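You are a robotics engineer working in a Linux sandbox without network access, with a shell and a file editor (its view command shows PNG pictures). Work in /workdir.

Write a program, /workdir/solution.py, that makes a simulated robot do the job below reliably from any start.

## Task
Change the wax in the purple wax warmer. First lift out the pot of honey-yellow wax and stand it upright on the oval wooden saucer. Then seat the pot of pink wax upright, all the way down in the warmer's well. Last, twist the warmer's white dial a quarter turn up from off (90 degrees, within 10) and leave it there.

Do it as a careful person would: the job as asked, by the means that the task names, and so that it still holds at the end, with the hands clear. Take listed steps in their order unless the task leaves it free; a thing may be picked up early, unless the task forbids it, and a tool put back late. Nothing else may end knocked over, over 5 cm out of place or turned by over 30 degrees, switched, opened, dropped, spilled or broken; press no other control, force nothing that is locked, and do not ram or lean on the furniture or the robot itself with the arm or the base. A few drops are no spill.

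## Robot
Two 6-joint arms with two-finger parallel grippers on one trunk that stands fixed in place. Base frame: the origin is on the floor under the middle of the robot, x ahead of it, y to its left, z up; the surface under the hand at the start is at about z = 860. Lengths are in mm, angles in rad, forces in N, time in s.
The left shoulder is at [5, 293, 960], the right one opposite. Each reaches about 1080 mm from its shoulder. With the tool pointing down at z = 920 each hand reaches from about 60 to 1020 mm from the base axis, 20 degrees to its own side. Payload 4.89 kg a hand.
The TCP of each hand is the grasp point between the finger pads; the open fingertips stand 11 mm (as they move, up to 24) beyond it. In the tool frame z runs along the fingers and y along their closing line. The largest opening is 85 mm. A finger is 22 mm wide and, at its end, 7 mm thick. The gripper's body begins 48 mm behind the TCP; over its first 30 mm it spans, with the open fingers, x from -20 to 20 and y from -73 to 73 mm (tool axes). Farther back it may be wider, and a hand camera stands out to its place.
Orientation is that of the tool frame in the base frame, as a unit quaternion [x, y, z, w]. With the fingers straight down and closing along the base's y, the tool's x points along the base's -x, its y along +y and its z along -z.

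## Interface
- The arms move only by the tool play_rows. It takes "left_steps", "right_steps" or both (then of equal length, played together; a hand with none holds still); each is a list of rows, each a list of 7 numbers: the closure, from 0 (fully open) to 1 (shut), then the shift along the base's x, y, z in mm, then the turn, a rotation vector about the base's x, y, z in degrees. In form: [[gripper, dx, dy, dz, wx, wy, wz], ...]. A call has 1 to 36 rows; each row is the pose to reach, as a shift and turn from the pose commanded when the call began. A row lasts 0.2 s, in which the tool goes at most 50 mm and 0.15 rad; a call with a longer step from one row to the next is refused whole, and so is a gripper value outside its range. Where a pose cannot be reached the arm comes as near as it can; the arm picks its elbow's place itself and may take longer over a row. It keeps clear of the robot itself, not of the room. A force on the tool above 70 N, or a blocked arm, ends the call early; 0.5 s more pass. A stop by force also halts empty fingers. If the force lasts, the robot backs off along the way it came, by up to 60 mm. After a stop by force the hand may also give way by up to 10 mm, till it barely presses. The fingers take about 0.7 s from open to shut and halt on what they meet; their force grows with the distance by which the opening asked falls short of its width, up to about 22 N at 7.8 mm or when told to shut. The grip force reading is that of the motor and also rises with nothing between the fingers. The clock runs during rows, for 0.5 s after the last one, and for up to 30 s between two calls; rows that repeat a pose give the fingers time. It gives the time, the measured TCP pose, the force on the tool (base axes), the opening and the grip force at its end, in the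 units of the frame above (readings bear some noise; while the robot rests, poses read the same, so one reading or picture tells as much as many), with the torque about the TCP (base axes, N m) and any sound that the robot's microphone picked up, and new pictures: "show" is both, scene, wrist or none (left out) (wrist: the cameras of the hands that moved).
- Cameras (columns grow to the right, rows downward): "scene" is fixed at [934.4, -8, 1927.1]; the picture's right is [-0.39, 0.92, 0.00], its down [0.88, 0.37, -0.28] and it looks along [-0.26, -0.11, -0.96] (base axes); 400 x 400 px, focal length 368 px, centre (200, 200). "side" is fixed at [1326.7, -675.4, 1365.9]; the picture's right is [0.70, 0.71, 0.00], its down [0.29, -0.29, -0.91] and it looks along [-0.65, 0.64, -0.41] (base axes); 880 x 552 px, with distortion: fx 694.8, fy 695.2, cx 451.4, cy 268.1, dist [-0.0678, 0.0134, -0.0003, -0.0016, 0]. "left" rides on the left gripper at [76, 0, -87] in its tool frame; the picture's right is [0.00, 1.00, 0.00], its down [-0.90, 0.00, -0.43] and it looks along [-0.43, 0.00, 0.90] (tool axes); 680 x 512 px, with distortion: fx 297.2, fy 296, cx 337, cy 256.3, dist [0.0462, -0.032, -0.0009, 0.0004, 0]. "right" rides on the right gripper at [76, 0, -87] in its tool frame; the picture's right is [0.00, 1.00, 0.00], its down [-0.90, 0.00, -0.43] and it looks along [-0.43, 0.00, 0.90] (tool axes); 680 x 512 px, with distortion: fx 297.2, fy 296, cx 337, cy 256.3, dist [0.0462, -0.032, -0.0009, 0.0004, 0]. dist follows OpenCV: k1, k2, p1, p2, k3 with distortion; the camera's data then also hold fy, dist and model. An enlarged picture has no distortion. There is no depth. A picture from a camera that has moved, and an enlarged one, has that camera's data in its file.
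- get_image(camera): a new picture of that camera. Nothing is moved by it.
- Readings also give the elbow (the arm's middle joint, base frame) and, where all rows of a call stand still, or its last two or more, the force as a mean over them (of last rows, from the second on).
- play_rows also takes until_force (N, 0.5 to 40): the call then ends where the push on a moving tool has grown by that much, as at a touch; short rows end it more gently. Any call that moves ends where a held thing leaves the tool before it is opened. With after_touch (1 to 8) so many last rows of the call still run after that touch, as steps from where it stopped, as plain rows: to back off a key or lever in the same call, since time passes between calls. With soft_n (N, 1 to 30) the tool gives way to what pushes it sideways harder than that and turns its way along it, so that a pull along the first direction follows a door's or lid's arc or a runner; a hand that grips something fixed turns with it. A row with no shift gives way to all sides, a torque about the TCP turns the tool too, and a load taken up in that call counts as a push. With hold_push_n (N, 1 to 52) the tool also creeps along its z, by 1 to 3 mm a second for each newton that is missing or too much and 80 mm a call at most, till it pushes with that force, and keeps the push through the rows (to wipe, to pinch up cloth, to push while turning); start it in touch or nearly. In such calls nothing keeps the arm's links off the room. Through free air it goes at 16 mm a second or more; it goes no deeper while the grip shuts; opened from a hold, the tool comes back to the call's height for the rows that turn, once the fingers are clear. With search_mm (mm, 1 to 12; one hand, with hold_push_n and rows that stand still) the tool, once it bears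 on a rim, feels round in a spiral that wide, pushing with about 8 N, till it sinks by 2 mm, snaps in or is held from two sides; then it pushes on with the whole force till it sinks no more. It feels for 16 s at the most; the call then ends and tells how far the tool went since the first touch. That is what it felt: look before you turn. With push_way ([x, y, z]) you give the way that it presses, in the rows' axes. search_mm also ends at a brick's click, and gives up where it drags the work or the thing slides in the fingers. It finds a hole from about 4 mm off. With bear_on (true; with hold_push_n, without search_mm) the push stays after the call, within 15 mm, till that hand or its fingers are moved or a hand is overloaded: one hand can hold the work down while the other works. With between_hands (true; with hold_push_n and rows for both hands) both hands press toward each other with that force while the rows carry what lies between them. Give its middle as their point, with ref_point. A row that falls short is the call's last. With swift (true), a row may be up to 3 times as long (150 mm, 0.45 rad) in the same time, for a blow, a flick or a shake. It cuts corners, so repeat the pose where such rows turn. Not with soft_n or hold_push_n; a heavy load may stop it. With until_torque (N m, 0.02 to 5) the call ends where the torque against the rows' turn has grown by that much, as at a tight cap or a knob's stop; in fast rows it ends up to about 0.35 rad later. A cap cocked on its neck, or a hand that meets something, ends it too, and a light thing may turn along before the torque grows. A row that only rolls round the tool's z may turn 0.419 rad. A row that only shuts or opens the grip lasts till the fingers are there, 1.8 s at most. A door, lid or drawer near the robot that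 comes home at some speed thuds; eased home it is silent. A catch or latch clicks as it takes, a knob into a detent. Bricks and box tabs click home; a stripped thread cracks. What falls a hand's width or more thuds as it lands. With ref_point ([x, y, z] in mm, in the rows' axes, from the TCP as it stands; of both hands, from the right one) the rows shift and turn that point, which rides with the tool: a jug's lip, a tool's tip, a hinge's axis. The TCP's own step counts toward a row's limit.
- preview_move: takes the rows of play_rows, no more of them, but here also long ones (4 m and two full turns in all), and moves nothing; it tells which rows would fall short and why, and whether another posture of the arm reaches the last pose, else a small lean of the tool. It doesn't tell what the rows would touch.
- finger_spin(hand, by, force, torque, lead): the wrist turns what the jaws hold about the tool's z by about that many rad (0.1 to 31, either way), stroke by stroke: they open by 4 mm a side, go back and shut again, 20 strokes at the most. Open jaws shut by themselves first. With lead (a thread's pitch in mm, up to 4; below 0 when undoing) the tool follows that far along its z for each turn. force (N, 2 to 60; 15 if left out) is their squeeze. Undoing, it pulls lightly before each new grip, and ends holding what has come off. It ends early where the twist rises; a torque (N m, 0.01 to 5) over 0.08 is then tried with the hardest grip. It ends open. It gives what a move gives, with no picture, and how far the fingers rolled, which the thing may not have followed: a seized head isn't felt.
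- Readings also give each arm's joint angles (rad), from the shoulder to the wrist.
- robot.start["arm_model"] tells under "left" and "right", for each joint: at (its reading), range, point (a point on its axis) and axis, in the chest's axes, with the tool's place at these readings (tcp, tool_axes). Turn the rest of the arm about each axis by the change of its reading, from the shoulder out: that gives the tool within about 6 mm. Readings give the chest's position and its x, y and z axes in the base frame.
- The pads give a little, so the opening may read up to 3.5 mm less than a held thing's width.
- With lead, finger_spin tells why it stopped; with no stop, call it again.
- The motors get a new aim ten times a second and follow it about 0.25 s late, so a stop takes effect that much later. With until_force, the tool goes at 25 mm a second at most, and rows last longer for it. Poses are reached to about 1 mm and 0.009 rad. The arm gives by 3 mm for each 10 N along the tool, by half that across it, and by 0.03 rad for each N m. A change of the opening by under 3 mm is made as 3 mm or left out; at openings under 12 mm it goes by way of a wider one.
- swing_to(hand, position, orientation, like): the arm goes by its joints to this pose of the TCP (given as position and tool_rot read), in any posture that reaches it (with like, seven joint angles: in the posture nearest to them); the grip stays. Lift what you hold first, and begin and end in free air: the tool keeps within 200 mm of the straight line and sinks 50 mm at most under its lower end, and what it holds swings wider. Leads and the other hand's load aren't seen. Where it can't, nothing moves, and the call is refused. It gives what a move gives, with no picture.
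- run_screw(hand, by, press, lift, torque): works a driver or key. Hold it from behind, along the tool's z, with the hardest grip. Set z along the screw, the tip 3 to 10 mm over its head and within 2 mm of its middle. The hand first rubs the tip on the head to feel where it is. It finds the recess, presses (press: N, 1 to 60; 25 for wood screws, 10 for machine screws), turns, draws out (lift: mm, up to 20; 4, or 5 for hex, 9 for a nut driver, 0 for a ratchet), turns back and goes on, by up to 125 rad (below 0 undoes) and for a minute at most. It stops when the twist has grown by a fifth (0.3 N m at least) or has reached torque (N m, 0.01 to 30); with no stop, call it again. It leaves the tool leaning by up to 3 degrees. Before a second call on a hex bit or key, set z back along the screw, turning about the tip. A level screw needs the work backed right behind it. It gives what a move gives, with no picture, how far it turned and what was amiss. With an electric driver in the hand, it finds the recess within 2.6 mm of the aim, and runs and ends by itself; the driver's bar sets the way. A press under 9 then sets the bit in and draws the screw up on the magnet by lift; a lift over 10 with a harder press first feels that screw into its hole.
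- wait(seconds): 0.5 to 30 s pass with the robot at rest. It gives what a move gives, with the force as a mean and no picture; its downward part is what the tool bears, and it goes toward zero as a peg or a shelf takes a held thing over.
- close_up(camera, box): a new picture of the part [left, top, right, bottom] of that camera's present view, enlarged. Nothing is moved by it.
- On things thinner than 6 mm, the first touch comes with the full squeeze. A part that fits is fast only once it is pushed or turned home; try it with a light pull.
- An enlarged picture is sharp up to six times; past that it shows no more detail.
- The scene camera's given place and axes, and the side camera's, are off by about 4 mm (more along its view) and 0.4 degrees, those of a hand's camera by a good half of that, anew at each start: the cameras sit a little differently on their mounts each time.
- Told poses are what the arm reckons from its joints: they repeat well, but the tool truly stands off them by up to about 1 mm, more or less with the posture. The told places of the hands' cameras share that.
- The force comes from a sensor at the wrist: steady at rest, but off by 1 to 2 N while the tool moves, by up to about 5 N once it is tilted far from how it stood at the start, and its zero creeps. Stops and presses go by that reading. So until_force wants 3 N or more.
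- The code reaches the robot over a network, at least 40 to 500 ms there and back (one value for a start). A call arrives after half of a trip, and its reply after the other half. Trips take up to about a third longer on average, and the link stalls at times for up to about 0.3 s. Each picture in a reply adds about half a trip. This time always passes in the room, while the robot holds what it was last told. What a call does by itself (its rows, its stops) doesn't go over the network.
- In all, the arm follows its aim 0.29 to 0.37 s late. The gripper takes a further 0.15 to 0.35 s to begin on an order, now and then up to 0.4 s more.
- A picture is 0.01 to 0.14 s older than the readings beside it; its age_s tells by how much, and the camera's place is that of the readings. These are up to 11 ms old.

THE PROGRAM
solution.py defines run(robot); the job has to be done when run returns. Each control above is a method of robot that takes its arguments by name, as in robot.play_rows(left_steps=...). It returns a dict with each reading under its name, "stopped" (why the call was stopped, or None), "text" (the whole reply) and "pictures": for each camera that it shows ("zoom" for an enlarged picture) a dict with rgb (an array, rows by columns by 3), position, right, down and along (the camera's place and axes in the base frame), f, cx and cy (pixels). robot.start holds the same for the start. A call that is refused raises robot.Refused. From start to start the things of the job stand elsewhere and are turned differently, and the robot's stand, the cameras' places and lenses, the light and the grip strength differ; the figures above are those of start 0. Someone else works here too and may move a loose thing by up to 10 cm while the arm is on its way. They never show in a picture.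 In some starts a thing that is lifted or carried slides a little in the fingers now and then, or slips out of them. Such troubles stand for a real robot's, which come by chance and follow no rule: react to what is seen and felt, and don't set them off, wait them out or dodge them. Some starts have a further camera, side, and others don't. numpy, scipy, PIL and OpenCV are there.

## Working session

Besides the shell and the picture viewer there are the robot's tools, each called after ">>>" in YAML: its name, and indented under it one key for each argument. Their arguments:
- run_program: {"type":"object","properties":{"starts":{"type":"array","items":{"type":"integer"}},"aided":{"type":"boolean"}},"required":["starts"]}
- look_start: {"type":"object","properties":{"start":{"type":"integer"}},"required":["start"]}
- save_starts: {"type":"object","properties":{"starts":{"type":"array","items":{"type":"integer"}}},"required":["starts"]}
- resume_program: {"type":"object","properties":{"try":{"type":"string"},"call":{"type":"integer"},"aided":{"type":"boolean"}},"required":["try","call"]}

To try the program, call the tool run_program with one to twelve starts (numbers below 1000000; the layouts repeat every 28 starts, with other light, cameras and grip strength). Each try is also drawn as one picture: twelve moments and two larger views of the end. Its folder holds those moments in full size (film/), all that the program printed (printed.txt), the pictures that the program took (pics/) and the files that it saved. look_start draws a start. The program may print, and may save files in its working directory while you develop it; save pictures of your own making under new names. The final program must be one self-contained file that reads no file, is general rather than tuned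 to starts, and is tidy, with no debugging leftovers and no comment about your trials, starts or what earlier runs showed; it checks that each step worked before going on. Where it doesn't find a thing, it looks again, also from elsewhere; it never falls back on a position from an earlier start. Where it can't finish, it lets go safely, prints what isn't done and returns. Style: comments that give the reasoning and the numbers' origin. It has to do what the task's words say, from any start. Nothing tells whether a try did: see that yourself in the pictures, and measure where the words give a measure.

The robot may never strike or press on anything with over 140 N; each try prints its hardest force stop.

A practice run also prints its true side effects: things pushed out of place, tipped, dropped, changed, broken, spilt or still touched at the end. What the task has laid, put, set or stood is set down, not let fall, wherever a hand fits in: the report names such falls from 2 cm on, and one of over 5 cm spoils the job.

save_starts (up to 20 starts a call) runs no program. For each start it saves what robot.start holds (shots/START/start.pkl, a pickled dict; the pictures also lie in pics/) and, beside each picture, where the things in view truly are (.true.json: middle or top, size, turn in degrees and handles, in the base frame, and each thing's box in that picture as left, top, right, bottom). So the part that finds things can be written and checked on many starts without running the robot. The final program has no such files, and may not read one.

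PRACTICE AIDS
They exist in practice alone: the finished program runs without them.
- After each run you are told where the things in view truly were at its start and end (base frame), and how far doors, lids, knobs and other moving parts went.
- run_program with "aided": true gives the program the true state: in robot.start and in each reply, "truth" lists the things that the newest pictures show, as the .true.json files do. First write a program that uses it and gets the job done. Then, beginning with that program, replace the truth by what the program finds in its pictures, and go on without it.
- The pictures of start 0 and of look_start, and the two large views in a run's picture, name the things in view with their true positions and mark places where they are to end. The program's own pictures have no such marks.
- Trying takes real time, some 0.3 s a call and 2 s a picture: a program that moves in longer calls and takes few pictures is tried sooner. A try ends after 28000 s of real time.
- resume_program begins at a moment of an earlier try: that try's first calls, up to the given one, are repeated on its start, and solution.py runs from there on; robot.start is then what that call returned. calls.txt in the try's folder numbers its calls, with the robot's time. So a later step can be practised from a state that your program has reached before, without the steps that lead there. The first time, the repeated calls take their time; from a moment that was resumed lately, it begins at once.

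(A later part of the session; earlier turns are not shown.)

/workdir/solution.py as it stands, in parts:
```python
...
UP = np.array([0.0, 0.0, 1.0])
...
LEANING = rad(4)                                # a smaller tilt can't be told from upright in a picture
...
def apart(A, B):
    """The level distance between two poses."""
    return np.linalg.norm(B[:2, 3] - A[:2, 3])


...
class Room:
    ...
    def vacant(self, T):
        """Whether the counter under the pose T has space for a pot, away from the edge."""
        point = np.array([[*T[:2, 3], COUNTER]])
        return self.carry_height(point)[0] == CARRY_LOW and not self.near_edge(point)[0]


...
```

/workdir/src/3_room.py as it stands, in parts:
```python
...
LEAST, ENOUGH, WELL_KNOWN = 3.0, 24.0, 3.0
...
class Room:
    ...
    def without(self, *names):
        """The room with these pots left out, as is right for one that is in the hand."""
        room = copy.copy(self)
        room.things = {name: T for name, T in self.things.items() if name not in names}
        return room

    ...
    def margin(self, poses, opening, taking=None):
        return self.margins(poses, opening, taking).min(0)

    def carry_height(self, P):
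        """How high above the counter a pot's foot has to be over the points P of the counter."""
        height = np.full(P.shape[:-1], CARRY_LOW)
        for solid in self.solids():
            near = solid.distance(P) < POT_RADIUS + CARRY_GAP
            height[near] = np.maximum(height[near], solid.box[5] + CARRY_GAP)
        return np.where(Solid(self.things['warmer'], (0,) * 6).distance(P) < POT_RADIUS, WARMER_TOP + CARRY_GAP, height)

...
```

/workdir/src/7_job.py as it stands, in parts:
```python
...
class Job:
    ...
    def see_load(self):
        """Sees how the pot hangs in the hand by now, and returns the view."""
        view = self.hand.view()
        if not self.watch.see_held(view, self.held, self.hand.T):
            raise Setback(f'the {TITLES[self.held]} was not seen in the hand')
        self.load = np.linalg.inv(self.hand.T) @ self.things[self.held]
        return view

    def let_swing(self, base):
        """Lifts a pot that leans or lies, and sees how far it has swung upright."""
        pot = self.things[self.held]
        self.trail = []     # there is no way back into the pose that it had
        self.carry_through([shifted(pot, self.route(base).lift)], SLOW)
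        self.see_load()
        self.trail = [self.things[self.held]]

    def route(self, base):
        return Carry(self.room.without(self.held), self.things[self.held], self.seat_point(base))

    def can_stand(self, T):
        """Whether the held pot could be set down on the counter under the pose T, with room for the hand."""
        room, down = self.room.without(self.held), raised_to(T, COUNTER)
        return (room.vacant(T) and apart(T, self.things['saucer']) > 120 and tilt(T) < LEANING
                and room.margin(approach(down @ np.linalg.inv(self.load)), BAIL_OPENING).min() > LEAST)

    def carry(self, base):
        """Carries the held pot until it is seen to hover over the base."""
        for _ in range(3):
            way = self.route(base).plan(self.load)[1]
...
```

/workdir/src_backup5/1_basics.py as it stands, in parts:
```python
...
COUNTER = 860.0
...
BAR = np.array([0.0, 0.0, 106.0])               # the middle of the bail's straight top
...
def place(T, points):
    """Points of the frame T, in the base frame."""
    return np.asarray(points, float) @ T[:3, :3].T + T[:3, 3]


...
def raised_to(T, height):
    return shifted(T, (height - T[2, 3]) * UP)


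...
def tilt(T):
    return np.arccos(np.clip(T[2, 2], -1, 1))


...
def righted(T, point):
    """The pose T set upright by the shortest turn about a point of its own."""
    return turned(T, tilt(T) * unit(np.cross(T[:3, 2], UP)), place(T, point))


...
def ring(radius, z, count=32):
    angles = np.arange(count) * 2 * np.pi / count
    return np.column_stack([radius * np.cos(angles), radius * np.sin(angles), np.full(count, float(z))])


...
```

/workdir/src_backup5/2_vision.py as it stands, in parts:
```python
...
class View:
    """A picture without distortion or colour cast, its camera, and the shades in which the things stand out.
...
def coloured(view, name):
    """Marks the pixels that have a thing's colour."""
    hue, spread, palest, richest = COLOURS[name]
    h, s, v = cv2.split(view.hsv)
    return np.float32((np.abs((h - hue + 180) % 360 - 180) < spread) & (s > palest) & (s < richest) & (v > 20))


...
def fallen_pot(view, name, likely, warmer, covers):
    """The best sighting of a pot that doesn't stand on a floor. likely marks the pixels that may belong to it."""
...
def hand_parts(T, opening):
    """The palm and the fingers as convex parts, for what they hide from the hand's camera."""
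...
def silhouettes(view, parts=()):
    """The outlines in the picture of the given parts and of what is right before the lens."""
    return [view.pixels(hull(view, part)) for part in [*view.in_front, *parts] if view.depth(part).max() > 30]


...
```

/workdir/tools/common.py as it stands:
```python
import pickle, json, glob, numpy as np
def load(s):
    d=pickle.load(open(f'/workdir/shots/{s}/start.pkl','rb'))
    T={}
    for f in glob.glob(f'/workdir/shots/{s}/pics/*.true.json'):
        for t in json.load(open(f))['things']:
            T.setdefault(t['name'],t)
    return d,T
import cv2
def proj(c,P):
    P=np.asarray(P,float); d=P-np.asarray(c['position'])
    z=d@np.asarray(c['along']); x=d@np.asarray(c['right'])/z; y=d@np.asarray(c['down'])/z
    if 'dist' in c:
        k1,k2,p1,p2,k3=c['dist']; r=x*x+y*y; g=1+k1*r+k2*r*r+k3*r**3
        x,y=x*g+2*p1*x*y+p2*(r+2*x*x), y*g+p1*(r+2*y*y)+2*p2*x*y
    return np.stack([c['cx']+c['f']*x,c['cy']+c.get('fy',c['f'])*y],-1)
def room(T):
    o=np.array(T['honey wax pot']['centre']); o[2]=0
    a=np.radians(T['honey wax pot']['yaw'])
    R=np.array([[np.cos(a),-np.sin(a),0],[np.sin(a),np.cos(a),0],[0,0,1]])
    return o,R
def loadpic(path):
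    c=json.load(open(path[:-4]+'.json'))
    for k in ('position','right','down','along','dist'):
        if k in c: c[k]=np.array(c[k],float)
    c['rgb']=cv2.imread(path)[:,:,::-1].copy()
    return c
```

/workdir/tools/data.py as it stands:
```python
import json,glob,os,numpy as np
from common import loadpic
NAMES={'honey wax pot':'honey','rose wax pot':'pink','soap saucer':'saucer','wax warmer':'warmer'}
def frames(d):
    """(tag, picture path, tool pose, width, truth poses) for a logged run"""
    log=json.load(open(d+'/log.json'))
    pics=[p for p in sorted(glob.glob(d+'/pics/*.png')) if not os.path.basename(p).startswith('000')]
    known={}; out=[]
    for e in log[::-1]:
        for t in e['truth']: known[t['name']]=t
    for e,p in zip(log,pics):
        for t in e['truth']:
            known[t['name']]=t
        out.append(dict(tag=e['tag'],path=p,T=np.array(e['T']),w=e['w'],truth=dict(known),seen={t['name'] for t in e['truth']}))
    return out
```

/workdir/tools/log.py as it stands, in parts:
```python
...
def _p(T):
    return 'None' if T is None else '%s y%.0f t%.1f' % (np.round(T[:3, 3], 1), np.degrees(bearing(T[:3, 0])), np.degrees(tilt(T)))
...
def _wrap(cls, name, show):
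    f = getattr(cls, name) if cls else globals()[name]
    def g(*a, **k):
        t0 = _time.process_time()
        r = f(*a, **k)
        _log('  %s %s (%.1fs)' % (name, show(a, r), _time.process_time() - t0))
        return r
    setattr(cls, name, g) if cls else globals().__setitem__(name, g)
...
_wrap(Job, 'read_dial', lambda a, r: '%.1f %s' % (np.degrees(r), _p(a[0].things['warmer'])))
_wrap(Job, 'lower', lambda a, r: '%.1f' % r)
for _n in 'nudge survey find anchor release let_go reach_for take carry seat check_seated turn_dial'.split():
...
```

View /workdir/runs/028_start99/film.png

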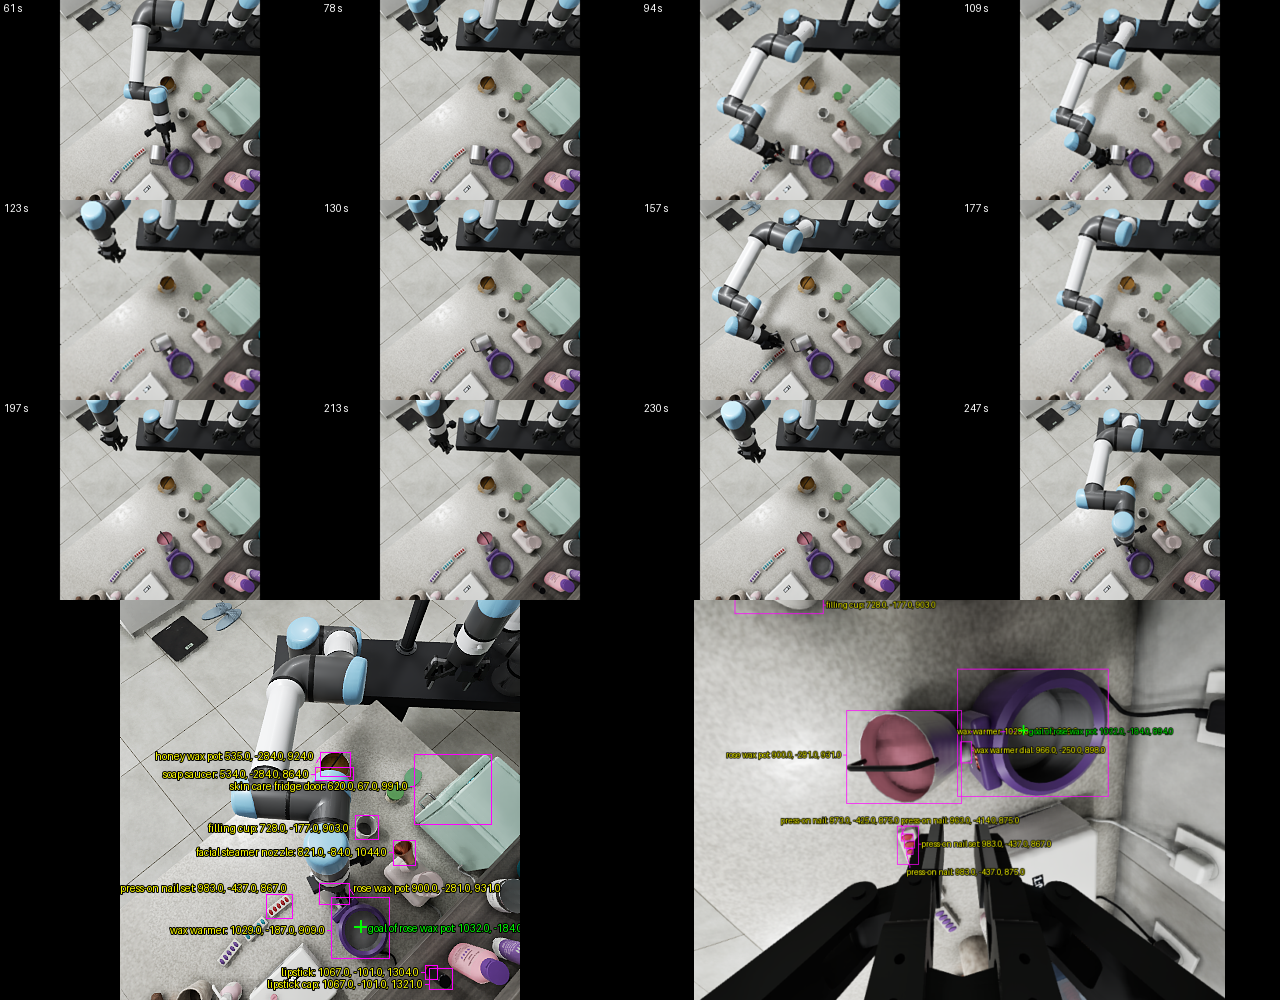

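```bash
cd /workdir && cat src/2_vision.py
```

```text
# ------------------------------------------------------------------------------------------------------ seeing

def sample(image, uv):
    return cv2.remap(image, uv.astype(np.float32), None, cv2.INTER_LINEAR, borderMode=cv2.BORDER_REPLICATE)


class View:
    """A picture without distortion or colour cast, its camera, and the shades in which the things stand out.

    camera_shift corrects the camera's told place; in_front holds convex parts that are right before the lens.
    """

    def __init__(self, picture, camera_shift=0.0, in_front=()):
        self.in_front = list(in_front)
        self.eye = np.array(picture['position'], float) + camera_shift
        self.axes = np.array([picture[axis] for axis in ('right', 'down', 'along')], float)
        self.focal = np.array([picture['f'], picture.get('fy', picture['f'])], float)
        self.centre = np.array([picture['cx'], picture['cy']]) - 0.5        # OpenCV counts from a pixel's middle
        rgb = np.ascontiguousarray(picture['rgb'], np.uint8)
        self.size = np.array(rgb.shape[1::-1])
        if picture.get('dist') is not None:
            lens = np.vstack([np.column_stack([np.diag(self.focal), self.centre]), [0, 0, 1]])
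            maps = cv2.initUndistortRectifyMap(lens, np.array(picture['dist'], float), None, lens,
                                               rgb.shape[1::-1], cv2.CV_32FC1)
            rgb = cv2.remap(rgb, *maps, cv2.INTER_LINEAR, borderMode=cv2.BORDER_REPLICATE)
        rgb = cv2.GaussianBlur(rgb.astype(np.float32), (0, 0), 0.6)
        # Counter, wall and floor are grey, so the nearly grey pixels show the colour cast.
        some = rgb[::6, ::6].reshape(-1, 3) + 1
        grey = some[(some.min(1) > 0.7 * some.max(1)) & (some.min(1) > 50)]
        if len(grey) > 100:
            rgb *= np.median(grey.mean(1, keepdims=True) / grey, axis=0)
        self.hsv = cv2.cvtColor(rgb, cv2.COLOR_RGB2HSV)
        # Each shade is high on its part and lower around it, by about 1 at a clear edge. Logarithms and ratios make
        # that hold in any light; the 25 keeps the grain of dark pixels down. Black also means colourless, which is
        # all that tells the bail from honey wax in the shade.
        r, g, b = cv2.split(rgb)
        low, high = np.minimum(np.minimum(r, g), b) + 25, np.maximum(np.maximum(r, g), b) + 25
        self.shades = {
            'white': 2 * np.log(low), 'metal': 5 * np.log(low), 'wax': -2 * np.log(low),
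            'black': 1.5 * low / high - 2 * np.log(high), 'red': 5 * (r - np.maximum(g, b)) / high,
            'purple': 5 * (b - g) / high, 'lining': 5 * (np.minimum(g, r) - b) / high, 'wood': 5 * (r - b) / high,
        }

    def depth(self, P):
        return (P - self.eye) @ self.axes[2]

    def pixels(self, P):
        Q = (P - self.eye) @ self.axes.T
        return self.centre + self.focal * Q[..., :2] / np.maximum(Q[..., 2:], 1)

    def shows(self, P):
        uv = self.pixels(P)
        return np.all((uv >= 2) & (uv < self.size - 3), axis=-1) & (self.depth(P) > 30)

    def sample(self, image, P):
        return sample(image, self.pixels(P))


def wire(a, b):
    """A straight piece of the bail, which lies in the pot's xz plane."""
    a, b, y = np.array(a, float), np.array(b, float), np.array([0.0, 1.0, 0.0])
    section = ring(2.6, 0, 8)[:, :2] @ np.array([unit(np.cross(b - a, y)), y])
    return np.vstack([a + section, b + section])


def dial_ring(radius, y):
    return ring(radius, y, 16)[:, [0, 2, 1]] + DIAL_HEIGHT * UP


# A shape is a set of convex parts: their corner points, their shade, and the parts that hide or join their outline.
# The measures are those at which the outlines lie best on close pictures of the things.
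Part = namedtuple('Part', 'points shade neighbours', defaults=((),))
BAIL = {
    'bar': Part(wire(BAR - (35, 0, 0), BAR + (35, 0, 0)), 'black'),
    'leg': Part(wire((-47, 0, POT_RIM), (-41, 0, 101)), 'black'),
    'other leg': Part(wire((47, 0, POT_RIM), (41, 0, 101)), 'black'),
}
POT_TOP = {**BAIL, 'mouth': Part(ring(47, POT_RIM), 'wax', tuple(BAIL))}
WHOLE_POT = {**POT_TOP, 'collar': Part(ring(52, POT_RIM - 2), None),
             'body': Part(np.vstack([ring(47, 2), ring(48.6, POT_RIM - 4)]), 'metal', ('collar',))}
POT_FROM_BEHIND = {**{name: part._replace(neighbours=('body',)) for name, part in BAIL.items()},
                   'body': Part(np.vstack([ring(47, 2), ring(48.6, POT_RIM)]), 'metal', ('leg', 'other leg'))}
POT_FROM_BELOW = {**POT_FROM_BEHIND, 'foot': Part(ring(47, 1), 'metal')}
WARMER_FRONT = {
    'body': Part(np.vstack([ring(WARMER_RADIUS, 4), ring(69.5, WARMER_RIM), ring(61.5, WARMER_TOP)]), 'purple',
                 ('panel', 'dial')),
    'panel': Part(block(-42, 42, -82.7, -55, 11.5, 88.5), 'purple', ('body', 'dial')),
    'dial': Part(np.vstack([dial_ring(13.7, PANEL_FACE - 0.5), dial_ring(12, DIAL_FACE + 0.5)]), 'white'),
}
CONTROLS = {**WARMER_FRONT, 'body': WARMER_FRONT['body']._replace(shade=None)}
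BASES = {
    'warmer': {**WARMER_FRONT, 'well': Part(ring(52, 99), 'lining')},
    'saucer': {'top': Part(ring(1, 10, 64) * (67, 47, 1), 'wood')},
}
OPEN_FINGERS = {
    **{('finger', s): Part(block(11, 11, s * 44.1, s * 49.4, -27, -4), 'white') for s in (-1, 1)},
    **{('pad', s): Part(np.vstack([block(11, 11, s * 42.5, s * 44.1, -26, 7),
                                   block(-10.2, -10.2, s * 42.5, s * 44.1, -26, 10.5)]), 'black') for s in (-1, 1)},
}

# How far a fit may move a thing from its guess: mm along, and rad about, the base's x, y and z. A fixed camera's
# told place is off most along its view, which makes things seem higher or lower.
STANDING = np.array([20, 20, 1, 0.004, 0.004, 0.5])
FROM_AFAR = np.array([20, 20, 8, 0.004, 0.004, 0.5])
FREE = np.array([20, 20, 20, 0.15, 0.15, 0.2])

# The share of its outline that a thing has on edges of the picture. Look-alikes get about half at the most. The
# thing itself, wrongly turned, gets about three quarters, and so may a chance fit of a pot that is free to lean.
FOUND, SURE, SURE_ASKEW, CLEAR = 0.5, 0.7, 0.8, 0.85
Sighting = namedtuple('Sighting', 'pose score')


def shape_of(name, view, T):
    """What shows of a thing at the pose T."""
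    facing = unit(view.eye - place(T, POT_RIM * UP)) @ T[:3, 2]
    if name in BASES or facing > 0.3 or tilt(T) < LEANING:
        return BASES.get(name, POT_TOP)
    return POT_FROM_BEHIND if facing > -0.5 else POT_FROM_BELOW


def best_of(sightings):
    return max(sightings, key=lambda sighting: sighting.score, default=Sighting(None, 0.0))


def hull(view, P):
    """Those of a convex part's points that make its outline in the picture, in their order."""
    return P[cv2.convexHull(view.pixels(P).astype(np.float32), returnPoints=False)[:, 0]]


def within(uv, corners, grown):
    """Which pixels lie in the convex polygon, grown by so many pixels."""
    outward = unit((np.roll(corners, -1, axis=0) - corners)[:, ::-1] * (1, -1))
    return np.all(uv @ outward.T - np.sum(corners * outward, 1) < grown, axis=1)


def outline(view, shape, T, covers):
    """For each visible part: its shade, points 3.5 mm apart on its outline, and their outward way in the picture."""
    hulls = {name: hull(view, place(T, part.points)) for name, part in shape.items()}
    edges = []
    for name, part in shape.items():
        corners = hulls[name]
        sides = np.roll(corners, -1, axis=0) - corners
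        ends = np.r_[0, np.cumsum(np.linalg.norm(sides, axis=1))]
        marks = np.arange(1.75, ends[-1], 3.5)
        k = np.searchsorted(ends, marks) - 1
        P = corners[k] + unit(sides[k]) * (marks - ends[k])[:, None]
        uv, seen = view.pixels(P), view.shows(P)
        outward = unit((view.pixels(P + unit(sides[k])) - uv)[:, ::-1] * (1, -1))
        for other in part.neighbours:
            seen &= ~within(uv, view.pixels(hulls[other]), 1.5)
        for cover in covers:
            seen &= ~within(uv, cover, 3)
        if part.shade and seen.any():
            edges.append((part.shade, P[seen], outward[seen]))
    return edges


def nearest_edges(view, shade, P, outward, reach):
    """How far outside each point the picture's best edge within reach lies (pixels), and its strength (0 to 1)."""
    step = max(0.5, reach / 12)
    count = np.ceil(reach / step) + 2
    offsets = np.arange(-count, count + 1) * step
    profile = sample(view.shades[shade], view.pixels(P)[:, None] + outward[:, None] * offsets[:, None])
    drop = profile[:, :-4] + profile[:, 1:-3] - profile[:, 3:-1] - profile[:, 4:]
    if shade == 'metal':        # it can be lighter or darker than what is behind it
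        drop = np.abs(drop)
    offsets = offsets[2:-2]
    appeal = np.sqrt(np.maximum(drop, 0)) * (1 - 0.5 * (offsets / offsets[-1]) ** 2)
    best = np.argmax(appeal[:, 1:-1], axis=1) + 1
    before, peak, after = (drop[np.arange(len(P)), best + k] for k in (-1, 0, 1))
    vertex = np.clip((after - before) / np.maximum(4 * peak - 2 * before - 2 * after, 1e-6), -1, 1)
    return offsets[best] + step * vertex, np.clip(peak, 0, 1)


def fit(view, shape, guess, covers, leeway, doubt):
    """The pose within about leeway mm of guess at which the shape's outline lies on the picture's edges."""
    T, moved = guess, np.zeros(6)
    middle = np.vstack([part.points for part in shape.values()]).mean(0)
    distance = view.depth(place(T, middle))
    if distance < 50:
        return Sighting(T, 0.0)
    scale = view.focal[0] / distance
    # Gauss-Newton steps, with the edges looked for ever nearer and stray ones weighed down.
    for reach in np.maximum(scale * np.array([leeway, leeway, leeway / 2, leeway / 4, 1.5, 1.5, 1.5]), 2.5):
        edges = outline(view, shape, T, covers)
        if sum(len(P) for _, P, _ in edges) < 25:
            return Sighting(T, 0.0)
        P, outward = (np.vstack([edge[k] for edge in edges]) for k in (1, 2))
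        offset, strength = np.hstack([nearest_edges(view, *edge, reach) for edge in edges])
        flat = (view.pixels(P) - view.centre) / view.focal
        pull = np.column_stack([outward, -np.sum(outward * flat, 1)]) @ view.axes
        pull *= view.focal[0] / view.depth(P)[:, None]
        pivot = place(T, middle)
        slopes, step = np.hstack([pull, np.cross(P - pivot, pull)]), np.zeros(6)
        for softness in (reach, reach / 2, reach / 4):
            weighted = slopes.T * 0.2 * strength ** 2 / (1 + ((offset - slopes @ step) / softness) ** 2) ** 2
            step = np.linalg.solve(weighted @ slopes + np.diag(doubt ** -2.0), weighted @ offset - moved / doubt ** 2)
        T = shifted(turned(T, step[3:], pivot), step[:3])
        moved += step
    # A point is on an edge within a pixel, or within what the shapes and the camera's told place may be off.
    on_edge = np.abs(offset - slopes @ step) < max(1.0, (0.8 + distance / 2500) * scale)
    return Sighting(T, np.mean(on_edge * np.minimum(2 * strength, 1)))


def track(view, shape, guess, covers, doubt=STANDING):
    """The best fit from guess and from places around it, for a thing that is known to within some 25 mm."""
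    best = fit(view, shape, guess, covers, 6, doubt)
    for radius in (10, 22):
        if best.score < CLEAR:
            best = best_of([best, *(fit(view, shape, shifted(guess, shift), covers, 9, doubt)
                                    for shift in ring(radius, 0, 6))])
    return best


# Each thing's hue with its spread (degrees) and its least and most saturation; and the height and area of the patch
# that has this colour from above.
COLOURS = {'honey': (33, 9, 0.55, 1.0), 'pink': (346, 12, 0.24, 0.65), 'warmer': (265, 18, 0.2, 1.0),
           'saucer': (39, 10, 0.16, 0.55)}
PATCHES = {'honey': (POT_RIM, 6900), 'pink': (POT_RIM, 6900), 'warmer': (80, 20000), 'saucer': (SEATS['saucer'], 9900)}


def coloured(view, name):
    """Marks the pixels that have a thing's colour."""
    hue, spread, palest, richest = COLOURS[name]
    h, s, v = cv2.split(view.hsv)
    return np.float32((np.abs((h - hue + 180) % 360 - 180) < spread) & (s > palest) & (s < richest) & (v > 20))


def spots(view, marked, floor, height, area):
    """Poses on the level floor, the likeliest first, under marked patches that lie at height and have about area."""
    # A plan, in cells of 4 mm, of all that the arms can reach.
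    cell, corner = 4.0, np.array([100.0, -1200.0, floor + height])
    grid = corner + cell * np.stack(np.meshgrid(np.arange(330), np.arange(600), 0), axis=-1)[:, :, 0]
    plan = np.uint8((view.sample(marked, grid) > 0.5) & view.shows(grid))
    plan = cv2.morphologyEx(plan, cv2.MORPH_OPEN, np.ones((2, 2), np.uint8), anchor=(0, 0))
    plan = cv2.morphologyEx(plan, cv2.MORPH_CLOSE, np.ones((5, 5), np.uint8))       # bridges the bail
    found = []
    for contour in cv2.findContours(plan, cv2.RETR_EXTERNAL, cv2.CHAIN_APPROX_SIMPLE)[0]:
        m = cv2.moments(cv2.convexHull(contour))
        share = m['m00'] * cell ** 2 / area
        if 0.2 < share < 3:
            x, y = corner[:2] + cell * np.array([m['m10'], m['m01']]) / m['m00']
            found.append((abs(np.log(share)), standing(x, y, floor, 0)))
    return [T for _, T in sorted(found, key=lambda spot: spot[0])[:3]]


def search(view, name, guesses, covers, doubt=STANDING):
    """The best fit at the given places, whatever the heading. Pots and saucer look the same turned half round."""
    turns, leeway = (range(0, 360, 20), 16) if name == 'warmer' else (range(0, 180, 20), 10)
    fits = [fit(view, shape_of(name, view, T), turned(T, rad(angle) * T[:3, 2], T[:3, 3]), covers, leeway, doubt)
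            for T in guesses for angle in turns]
    if name == 'warmer':    # its round body fits at any heading, so panel and dial count for half
        fits = [Sighting(T, (score + fit(view, CONTROLS, T, covers, 2, doubt).score) / 2) for T, score in fits]
    return best_of(fits)


def changed(view, earlier):
    """Marks the pixels of a fixed camera that have become lighter or darker than the picture as a whole."""
    difference = cv2.GaussianBlur(view.shades['white'] - earlier.shades['white'], (0, 0), 1)
    return np.minimum(cv2.blur(np.abs(difference - np.median(difference)), (5, 5)) / 0.25, 1)


# Where the bar of a pot that fell at the warmer can be: the middle (in the warmer's frame) and radius of an area,
# and the pot's tilts in degrees there, each with the height that the bar then has.
RESTS = [((0, 0, 200), 110, [(0, 205), (15, 200), (30, 185), (45, 168)]),   # on the rim, or dipping into the well
         ((-60, -220, 50), 300, [(88, 51)])]                                # on its side on the free counter


def bail_matches(view, likely, middle, radius, leans):
    """The hundred poses of a pot at which its bail best covers thin dark lines, and its mouth the likely pixels."""
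    scale = view.focal[0] / max(view.depth(middle), 100)
    thin = cv2.morphologyEx(view.shades['black'], cv2.MORPH_TOPHAT, np.ones((2 * int(6 * scale) + 3,) * 2, np.uint8))
    thin = np.sqrt(cv2.GaussianBlur(np.minimum(thin, 1.5), (0, 0), 2 * scale))
    bail = np.array([share * part.points[:8].mean(0) + (1 - share) * part.points[8:].mean(0)
                     for part in BAIL.values() for share in (0.1, 0.5, 0.9)])
    inside = np.vstack([ring(30, POT_RIM - 8, 4), ring(20, POT_RIM - 20, 3)])
    steps = np.arange(-radius, radius + 1, 5.0)
    grid = np.array([[(middle[0] + x, middle[1] + y, 0)] for x in steps for y in steps if np.hypot(x, y) <= radius])
    matches = []
    for (lean, height), direction, yaw in itertools.product(leans, rad(range(0, 360, 20)), rad(range(0, 180, 20))):
        if lean or not direction:
            bar = (COUNTER + height) * UP
            T = turned(standing(*(bar - BAR), direction + yaw), rad(lean) * heading(direction), bar)
            match = (view.sample(thin, grid + place(T, bail)).mean(1)
                     * view.sample(likely, grid + place(T, inside)).mean(1) ** 2)
            matches.append((match.max(), shifted(T, grid[match.argmax(), 0])))
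    return [T for _, T in sorted(matches, key=lambda match: -match[0])[:100]]


def fallen_pot(view, name, likely, warmer, covers):
    """The best sighting of a pot that doesn't stand on a floor. likely marks the pixels that may belong to it."""
    for cover in covers:
        cv2.fillConvexPoly(likely, np.int32(cover), 0)
    guesses = [T for middle, *rest in RESTS for T in bail_matches(view, likely, place(warmer, middle), *rest)]
    # Upside down, a pot hides its bail. Its body's middle is then 59 mm up, and near the middle of a patch that may
    # take in its shadow too.
    places = [T[:2, 3] + shift[:2] for T in spots(view, likely, COUNTER, 59, 12000) if apart(T, warmer) > 120
              for shift in (np.zeros(3), *ring(22, 0, 6))]
    for (x, y), direction in itertools.product(places, rad(range(0, 360, 30))):
        T = standing(x, y, COUNTER + 59 - POT_RIM / 2, direction)
        guesses.append(turned(T, UPTURNED * T[:3, 0], place(T, POT_RIM / 2 * UP)))
    return best_of(fit(view, shape_of(name, view, T), T, covers, 10, FREE)
                   for T in guesses if view.shows(place(T, WHOLE_POT['body'].points)).mean() > 0.9)


def hand_parts(T, opening):
    """The palm and the fingers as convex parts, for what they hide from the hand's camera."""
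    half = opening / 2
    tip = FINGERTIP + 1 - 13 * (opening / WIDE_OPEN) ** 3       # the fingers swing back as they open
    parts = [block(-38, 38, -42, 42, -80, -66)]
    for s in (-1, 1):
        parts += [block(-12, 12, s * half, s * (half + 9), tip - 40, tip),
                  block(-8, 8, s * half, s * (half + 16), tip - 40, tip - 8),
                  np.vstack([block(-15, 15, s * half, s * (half + 28), tip - 60, tip - 46),
                             block(-20, 20, s * 10, s * 62, -75, -66)])]
    return [place(T, part) for part in parts]


def pot_parts(T, lowest):
    """What a pot hides, as convex parts; below the height lowest it is itself hidden."""
    body = place(T, np.vstack([ring(POT_RADIUS, 0), ring(POT_RADIUS + 1, POT_RIM)]))
    body[:, 2] = np.maximum(body[:, 2], lowest)
    return [body, *(place(T, part.points) for part in BAIL.values())]


def silhouettes(view, parts=()):
    """The outlines in the picture of the given parts and of what is right before the lens."""
    return [view.pixels(hull(view, part)) for part in [*view.in_front, *parts] if view.depth(part).max() > 30]


def mount_error(view, tool):
    """How far the hand's camera sits from its told place (tool axes), going by where it sees the open fingers."""
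    doubt = np.array([5, 5, 5, 1e-4, 1e-4, 1e-4])
    T, score = best_of(fit(view, OPEN_FINGERS, shifted(tool, tool[:3, :3] @ shift), [], 2, doubt)
                       for shift in itertools.product((-3, 0, 3), repeat=3))
    return (tool - T)[:3, 3] @ tool[:3, :3] if score > SURE else np.zeros(3)


def dial_reading(view, warmer):
    """The angle of the dial's red mark, from the warmer's left (off) through straight up; None if it isn't seen."""
    left, up = np.meshgrid(*[np.arange(-13, 13.1, 0.25)] * 2)
    face = place(warmer, np.stack([-left, np.full_like(left, DIAL_FACE), DIAL_HEIGHT + up], axis=-1))
    red = view.sample(view.shades['red'], face) * (np.hypot(left, up) < 13)
    # The mark is a bar of 9 by 2 mm. Its direction doesn't depend on just where the dial's middle is.
    weight = np.maximum(red - red.max() / 2, 0).ravel()
    if red.max() < 0.3 or not view.shows(face).all():
        return None
    points = np.array([left.ravel(), up.ravel()])
    middle = np.average(points, axis=1, weights=weight)
    (short, long), axes = np.linalg.eigh(np.cov(points, aweights=weight))
    if long < 4 * short or abs(middle @ axes[:, 0]) > 3:
        return None
    return bearing(axes[:, 1] * np.sign(middle @ axes[:, 1]))
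```

```bash
cd /workdir && ls runs/028_start99 runs/028_start99/pics | head -60; cat tools/pl.py | head -60; cat tools/dv.py | head -60; cat tools/mkresume.py
```

```text
runs/028_start99:
calls.txt
film
film.png
frames.json
log.txt
pics
printed.txt
solution.py

runs/028_start99/pics:
044_right.json
044_right.png
048_scene.json
048_scene.png
049_zoom.json
049_zoom.png
054_right.json
054_right.png
064_right.json
064_right.png
069_scene.json
069_scene.png
070_zoom.json
070_zoom.png
074_right.json
074_right.png
075_scene.json
075_scene.png
077_right.json
077_right.png
078_scene.json
078_scene.png
080_right.json
080_right.png
086_right.json
086_right.png
092_right.json
092_right.png
096_scene.json
096_scene.png
097_zoom.json
097_zoom.png
098_right.json
098_right.png
102_scene.json
102_scene.png
103_zoom.json
103_zoom.png
104_right.json
104_right.png
107_right.json
107_right.png
108_scene.json
108_scene.png
110_right.json
110_right.png
import sys,time,os; sys.path.insert(0,'/workdir/tools')
from common import load, loadpic
for p in ('1_basics','2_vision','3_room','4_plan'): exec(compile(open(f'/workdir/src/{p}.py').read(),p,'exec'))
def tool_pose(reply, side):
    T = np.eye(4); T[:3, :3] = Rotation.from_quat(reply[side + '_tool_rot']).as_matrix(); T[:3, 3] = reply[side + '_position']; return T
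def truth_things(T):
    f=lambda n,z:standing(*T[n]['centre'][:2],z,rad(T[n]['yaw']))
    return dict(warmer=f('honey wax pot',860),honey=f('honey wax pot',894),pink=f('rose wax pot',860),saucer=f('soap saucer',860))
def make_room(s):
    d,T=load(s); th=truth_things(T); side,other=('left','right') if s%28==10 else ('right','left')
    return Room(th,Arm(d,side),Arm(d,other),tool_pose(d,other)),tool_pose(d,side)
def parts(room,poses,opening,taking=None):
    balls,radii,spare=room.arm.posture(np.asarray(poses),opening)
    solids=room.solids(taking)+[Solid(room.frame,COUNTER_BOX,weight=WELL_KNOWN)]
    names=list(FITTINGS)+['s%d'%k for k in range(len(solids)-len(FITTINGS)-1)]+['counter']
    out={n:s.weight*(s.distance(balls)-radii).min(1) for n,s in zip(names,solids)}
    large=radii>=30
    out['idle']=(np.linalg.norm(balls[:,large,None]-room.idle_balls,axis=-1)-radii[large,None]-room.idle_radii).min((1,2))-15
    out['spare']=spare+5
    return out
def worst(room,poses,opening,taking=None,k=3):
    o=parts(room,poses,opening,taking); return ', '.join('%s %.0f@%d'%(n,v.min(),v.argmin()) for n,v in sorted(o.items(),key=lambda x:x[1].min())[:k])
import sys; sys.path.insert(0,'/workdir/tools')
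from common import *
from data import *
import os
for part in os.environ.get('PARTS','a_geometry b_arm d_vision').split():
    exec(compile(open(f'/workdir/dev/{part}.py').read(),part,'exec'))
def truth_poses(tr):
    o={}
    for n,k in NAMES.items():
        t=tr.get(n)
        if not t: continue
        if k=='warmer': o[k]=shifted(standing(*t['centre'][:2],860,rad(t['yaw'])),5*heading(rad(t['yaw']+90)))
        else: o[k]=standing(*t['centre'][:2],860 if k=='saucer' else t['foot_top_z'][0],rad(t['yaw']))
    t=tr.get('wax warmer well')
    if t: o['warmer']=standing(*t['top'][:2],860,rad(t['yaw']))
    return o
def draw(view,edgesets,scale=3,box=None):
    im=cv2.resize(np.clip(view.rgb,0,255).astype(np.uint8)[:,:,::-1],None,fx=scale,fy=scale,interpolation=cv2.INTER_CUBIC)
    allp=[]
    for edges in edgesets:
        for part,(shade,P,n) in edges.items():
            for p,m in zip((view.pixels(P)+.5)*scale-.5,n):
                cv2.circle(im,(int(round(p[0])),int(round(p[1]))),1,(0,255,0),-1); allp.append(p)
                cv2.line(im,tuple(np.round(p).astype(int)),tuple(np.round(p+4*m).astype(int)),(0,0,255),1)
    if box and allp:
        allp=np.array(allp); c=(allp.min(0)+allp.max(0))/2; h=max((allp.max(0)-allp.min(0)).max()/2+20,60)
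        M=np.array([[box/2/h,0,box/2-c[0]*box/2/h],[0,box/2/h,box/2-c[1]*box/2/h]])
        im=cv2.warpAffine(im,M,(box,box),flags=cv2.INTER_AREA)
    return im
def sheet(ims,cols,path='/tmp/a.png'):
    while len(ims)%cols: ims.append(ims[0]*0)
    cv2.imwrite(path,np.vstack([np.hstack(ims[i:i+cols]) for i in range(0,len(ims),cols)]))
# mkresume.py START RUN FRAME NAME -> tools/resume.py (dev only)
import sys,pickle,base64,zlib,json
S,run,n,name=sys.argv[1:5]
st=pickle.load(open(f'/workdir/shots/{S}/start.pkl','rb')); st.pop('truth',None); st['pictures'].pop('side',None)
import numpy as np
for p in st['pictures'].values(): p['rgb']=(p['rgb'].shape,p['rgb'].astype('uint8').tobytes())
def plain(x):
    if isinstance(x,dict): return {k:plain(v) for k,v in x.items()}
    if isinstance(x,np.ndarray): return x.tolist()
    return x
blob=base64.b64encode(zlib.compress(pickle.dumps(plain(st)))).decode()
things=json.load(open(f'/workdir/runs/{run}/frames.json'))[int(n)]['things']
open('/workdir/tools/resume.py','w').write(f'''
import pickle as _pk, base64 as _b64, zlib as _zl
_run=run
def run(robot):
    st=_pk.loads(_zl.decompress(_b64.b64decode({blob!r})))
    for p in st['pictures'].values(): p['rgb']=np.frombuffer(p['rgb'][1],np.uint8).reshape(p['rgb'][0])
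    now=robot.start
    class R:
        start=st
        def __getattr__(s,k): return getattr(robot,k)
    def survey(self):
        self.things.update({{k:np.array(v) for k,v in {things!r}.items()}})
        idle,self.hand=self.hands; self.hand.note(now); self.hand.opening=BAIL_OPENING
        self.room=Room(self.things,self.hand.arm,idle.arm,idle.T); self.anchored=True; self.hand.home=plan_home(self.room,self.hand.home)
        self.watch.dropped.add({name!r}); self.find({name!r})
    Job.survey=survey
    _tr=Job.transfer
    Job.transfer=lambda self,n,b,again: None if (n=='honey' and {name!r}=='pink') else _tr(self,n,b,again)
    _run(R())
''')
```

```bash
cd /workdir && python - <<'P'
p='src/2_vision.py'; s=open(p).read()
old='''         ((-60, -220, 50), 300, [(88, 51)])]                                # on its side on the free counter
'''
new='''         ((0, -150, 110), 100, [(18, 116), (35, 115), (55, 101)]),          # with its foot caught on the dial
         ((-60, -220, 50), 300, [(88, 51)])]                                # on its side on the free counter
'''
assert old in s
open(p,'w').write(s.replace(old,new))
P
cat tools/common.py | head -40
cat > /tmp/t22.py <<'P'
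exec(open('/workdir/tools/pl.py').read())
import json,glob
run='/workdir/runs/028_start99'
fr=json.load(open(run+'/frames.json')); pics=sorted(glob.glob(run+'/pics/*_right.png'))
for k in (1,3,4,5,7,9,11):
    f=fr[k]; T=np.array(f['T']); th={n:np.array(v) for n,v in f['things'].items()}
    v=View(loadpic(pics[k]),T[:3,:3]@np.array(f['mount']),hand_parts(T,f['w']))
    t0=time.time(); r=fallen_pot(v,'pink',coloured(v,'pink'),th['warmer'],silhouettes(v))
    print(k,'%.2f'%r.score,place(r.pose,[0,0,55]).round(),'tilt %.0f'%np.degrees(tilt(r.pose)),'%.1fs'%(time.time()-t0))
P
python /tmp/t22.py
```

```text
import pickle, json, glob, numpy as np
def load(s):
    d=pickle.load(open(f'/workdir/shots/{s}/start.pkl','rb'))
    T={}
    for f in glob.glob(f'/workdir/shots/{s}/pics/*.true.json'):
        for t in json.load(open(f))['things']:
            T.setdefault(t['name'],t)
    return d,T
import cv2
def proj(c,P):
    P=np.asarray(P,float); d=P-np.asarray(c['position'])
    z=d@np.asarray(c['along']); x=d@np.asarray(c['right'])/z; y=d@np.asarray(c['down'])/z
    if 'dist' in c:
        k1,k2,p1,p2,k3=c['dist']; r=x*x+y*y; g=1+k1*r+k2*r*r+k3*r**3
        x,y=x*g+2*p1*x*y+p2*(r+2*x*x), y*g+p1*(r+2*y*y)+2*p2*x*y
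    return np.stack([c['cx']+c['f']*x,c['cy']+c.get('fy',c['f'])*y],-1)
def room(T):
    o=np.array(T['honey wax pot']['centre']); o[2]=0
    a=np.radians(T['honey wax pot']['yaw'])
    R=np.array([[np.cos(a),-np.sin(a),0],[np.sin(a),np.cos(a),0],[0,0,1]])
    return o,R
def loadpic(path):
    c=json.load(open(path[:-4]+'.json'))
    for k in ('position','right','down','along','dist'):
        if k in c: c[k]=np.array(c[k],float)
    c['rgb']=cv2.imread(path)[:,:,::-1].copy()
    return c
1 0.44 [ 986. -135.  901.] tilt 79 6.4s
3 0.94 [ 917. -310.  907.] tilt 88 7.4s
4 0.90 [ 917. -311.  909.] tilt 89 8.0s
5 0.92 [ 917. -310.  908.] tilt 89 6.6s
7 0.94 [ 902. -281.  932.] tilt 36 7.7s
9 0.88 [ 902. -281.  930.] tilt 36 6.0s
11 0.96 [ 901. -281.  932.] tilt 35 7.9s
```

```bash
cd /workdir && python - <<'P'
p='src/7_job.py'; s=open(p).read()
old='''        self.see_load()
        self.trail = [self.things[self.held]]

    def route(self, base):'''
new='''        self.see_load()
        self.trail = [self.refuge(), self.things[self.held]]

    def refuge(self):
        """The nearest pose from which the held pot could be set down, upright if the hand has room to make it so."""
        room, pot = self.room.without(self.held), self.things[self.held]
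        for radius, T in itertools.product(range(0, 181, 30), (righted(pot, BAR), pot)):
            for way in (along(pot, shifted(T, shift)) for shift in ring(radius, 0, 12)):
                needed = room.carry_height(raised_to(way[0], COUNTER)[:3, 3] + way[:, :3, 3] - way[0, :3, 3])
                if (self.can_stand(way[-1]) and needed.max() == needed[0]
                        and room.margin(way @ np.linalg.inv(self.load), 0).min() > LEAST):
                    return way[-1]
        return pot

    def route(self, base):'''
assert old in s
s=s.replace(old,new)
open(p,'w').write(s)
P
grep -n "can_stand" src/*.py
```

```text
src/7_job.py:96:                if self.can_stand(T):
src/7_job.py:229:                if (self.can_stand(way[-1]) and needed.max() == needed[0]
src/7_job.py:237:    def can_stand(self, T):
src/7_job.py:251:                low = [k for k, T in enumerate(way) if T[2, 3] < COUNTER + CARRY_LOW + 1 and self.can_stand(T)]
```

```bash
cd /workdir && python - <<'P'
p='src/7_job.py'; s=open(p).read()
s=s.replace("needed = room.carry_height(raised_to(way[0], COUNTER)[:3, 3] + way[:, :3, 3] - way[0, :3, 3])","needed = room.carry_height(way[:, :3, 3] * (1, 1, 0) + COUNTER * UP)")
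s=s.replace("""                if self.can_stand(T):
                    break""","""                if tilt(T) < LEANING and self.can_stand(T):
                    break""")
old="""        return (room.vacant(T) and apart(T, self.things['saucer']) > 120 and tilt(T) < LEANING
"""
assert old in s
s=s.replace(old,"""        return (room.vacant(T) and apart(T, self.things['saucer']) > 120
""")
s=s.replace("""                if (self.can_stand(way[-1]) and needed.max() == needed[0]
""","""                if (needed.max() == needed[0] and self.can_stand(way[-1])      # nothing taller is passed on the way
""")
open(p,'w').write(s)
p='tools/log.py'; s=open(p).read()
s=s.replace("_wrap(Job, 'lower',","_wrap(Job, 'refuge', lambda a, r: _p(r))\n_wrap(Job, 'lower',")
open(p,'w').write(s)
P
tools/build.sh && awk 'length>120' solution.py; tools/build.sh tools/log.py tools/resume.py
```

```text
1486 solution.py
1569 solution.py
```

>>> resume_program:
  try: "022_start99"
  call: 33

```text
start 99: the program ran to its end; ended at 407 s after 123 calls; force stops 0; side effects: none; picture: runs/029_start99/film.png
truly, at the start (base frame, mm): honey wax pot middle [1032.0, -184.0, 948.0], turned -45.0 degrees; soap saucer middle [535.0, -284.0, 864.0], turned 102.0 degrees; rose wax pot middle [810.0, -531.0, 915.0], turned 103.0 degrees; wax warmer well top [1032.0, -184.0, 894.0], turned -45.0 degrees; wax warmer dial middle [966.0, -250.0, 898.0], turned to 0.0 degrees (shut 0.0, open 180.0); skin care fridge door middle [620.0, 67.0, 991.0], turned to 0.0 degrees (shut 0.0, open 110.0); jade face stone middle [535.0, -10.0, 864.0], turned -30.0 degrees; clay mask jar cap middle [601.0, -78.0, 902.0], turned -45.0 degrees; clay mask jar middle [601.0, -78.0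, 882.0], turned -45.0 degrees; skin care fridge middle [704.0, 152.0, 995.0], turned -45.0 degrees
truly, at the end (base frame, mm): honey wax pot middle [535.0, -284.0, 924.0], turned -32.0 degrees; soap saucer middle [534.0, -284.0, 864.0], turned 102.0 degrees; rose wax pot middle [1032.0, -184.0, 949.0], turned 95.0 degrees; wax warmer well top [1032.0, -184.0, 894.0], turned -45.0 degrees; wax warmer dial middle [966.0, -251.0, 898.0], turned to 90.2 degrees (shut 0.0, open 180.0); skin care fridge door middle [620.0, 67.0, 991.0], turned to 0.0 degrees (shut 0.0, open 110.0); jade face stone middle [535.0, -10.0, 864.0], turned -30.0 degrees; clay mask jar cap middle [601.0, -78.0, 902.0], turned -45.0 degrees; clay mask jar middle [601.0, -78.0, 882.0], turned -45.0 degrees; skin care fridge middle [704.0, 152.0, 995.0], turned -45.0 degrees; filling cup middle [690.0, -151.0, 903.0], turned -29.0 degrees
truly, parts that move: wax warmer dial turns from 0 (shut) to 180 (open) degrees: 0 at the start, 0 to 90.2 on the way, 90.2 at the end; skin care fridge door turns from 0 (shut) to 110 (open) degrees: 0 at the start, 0 to 0 on the way, 0 at the end; facial steamer nozzle turns from -25 (shut) to 20 (open) degrees: 0.2 at the start, 0.2 to 0.2 on the way, 0.2 at the end; facial steamer switch turns from -11 (shut) to 11 (open) degrees: -11 at the start, -11 to -11 on the way, -11 at the end; make-up chest top drawer slides from 0 (shut) to 540 (open) mm: 0 at the start, 0 to 0 on the way, 0 at the end; night mask tube flip top turns from 0 (shut) to 150 (open) degrees: -0 at the start, -0 to -0 on the way, -0 at the end
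Done: stand the pot of honey wax on the saucer.
Trying again: the pot of pink wax slipped out of the fingers.
Trying again: there is no room to carry the pot of pink wax as it is held.
Trying again: the pot of pink wax slipped out of the fingers.
Trying again: the pot of pink wax slipped out of the fingers.
Done: seat the pot of pink wax in the warmer.
Done: turn the dial a quarter turn up.
Done: leave both pots in their places, with the hands clear.
```

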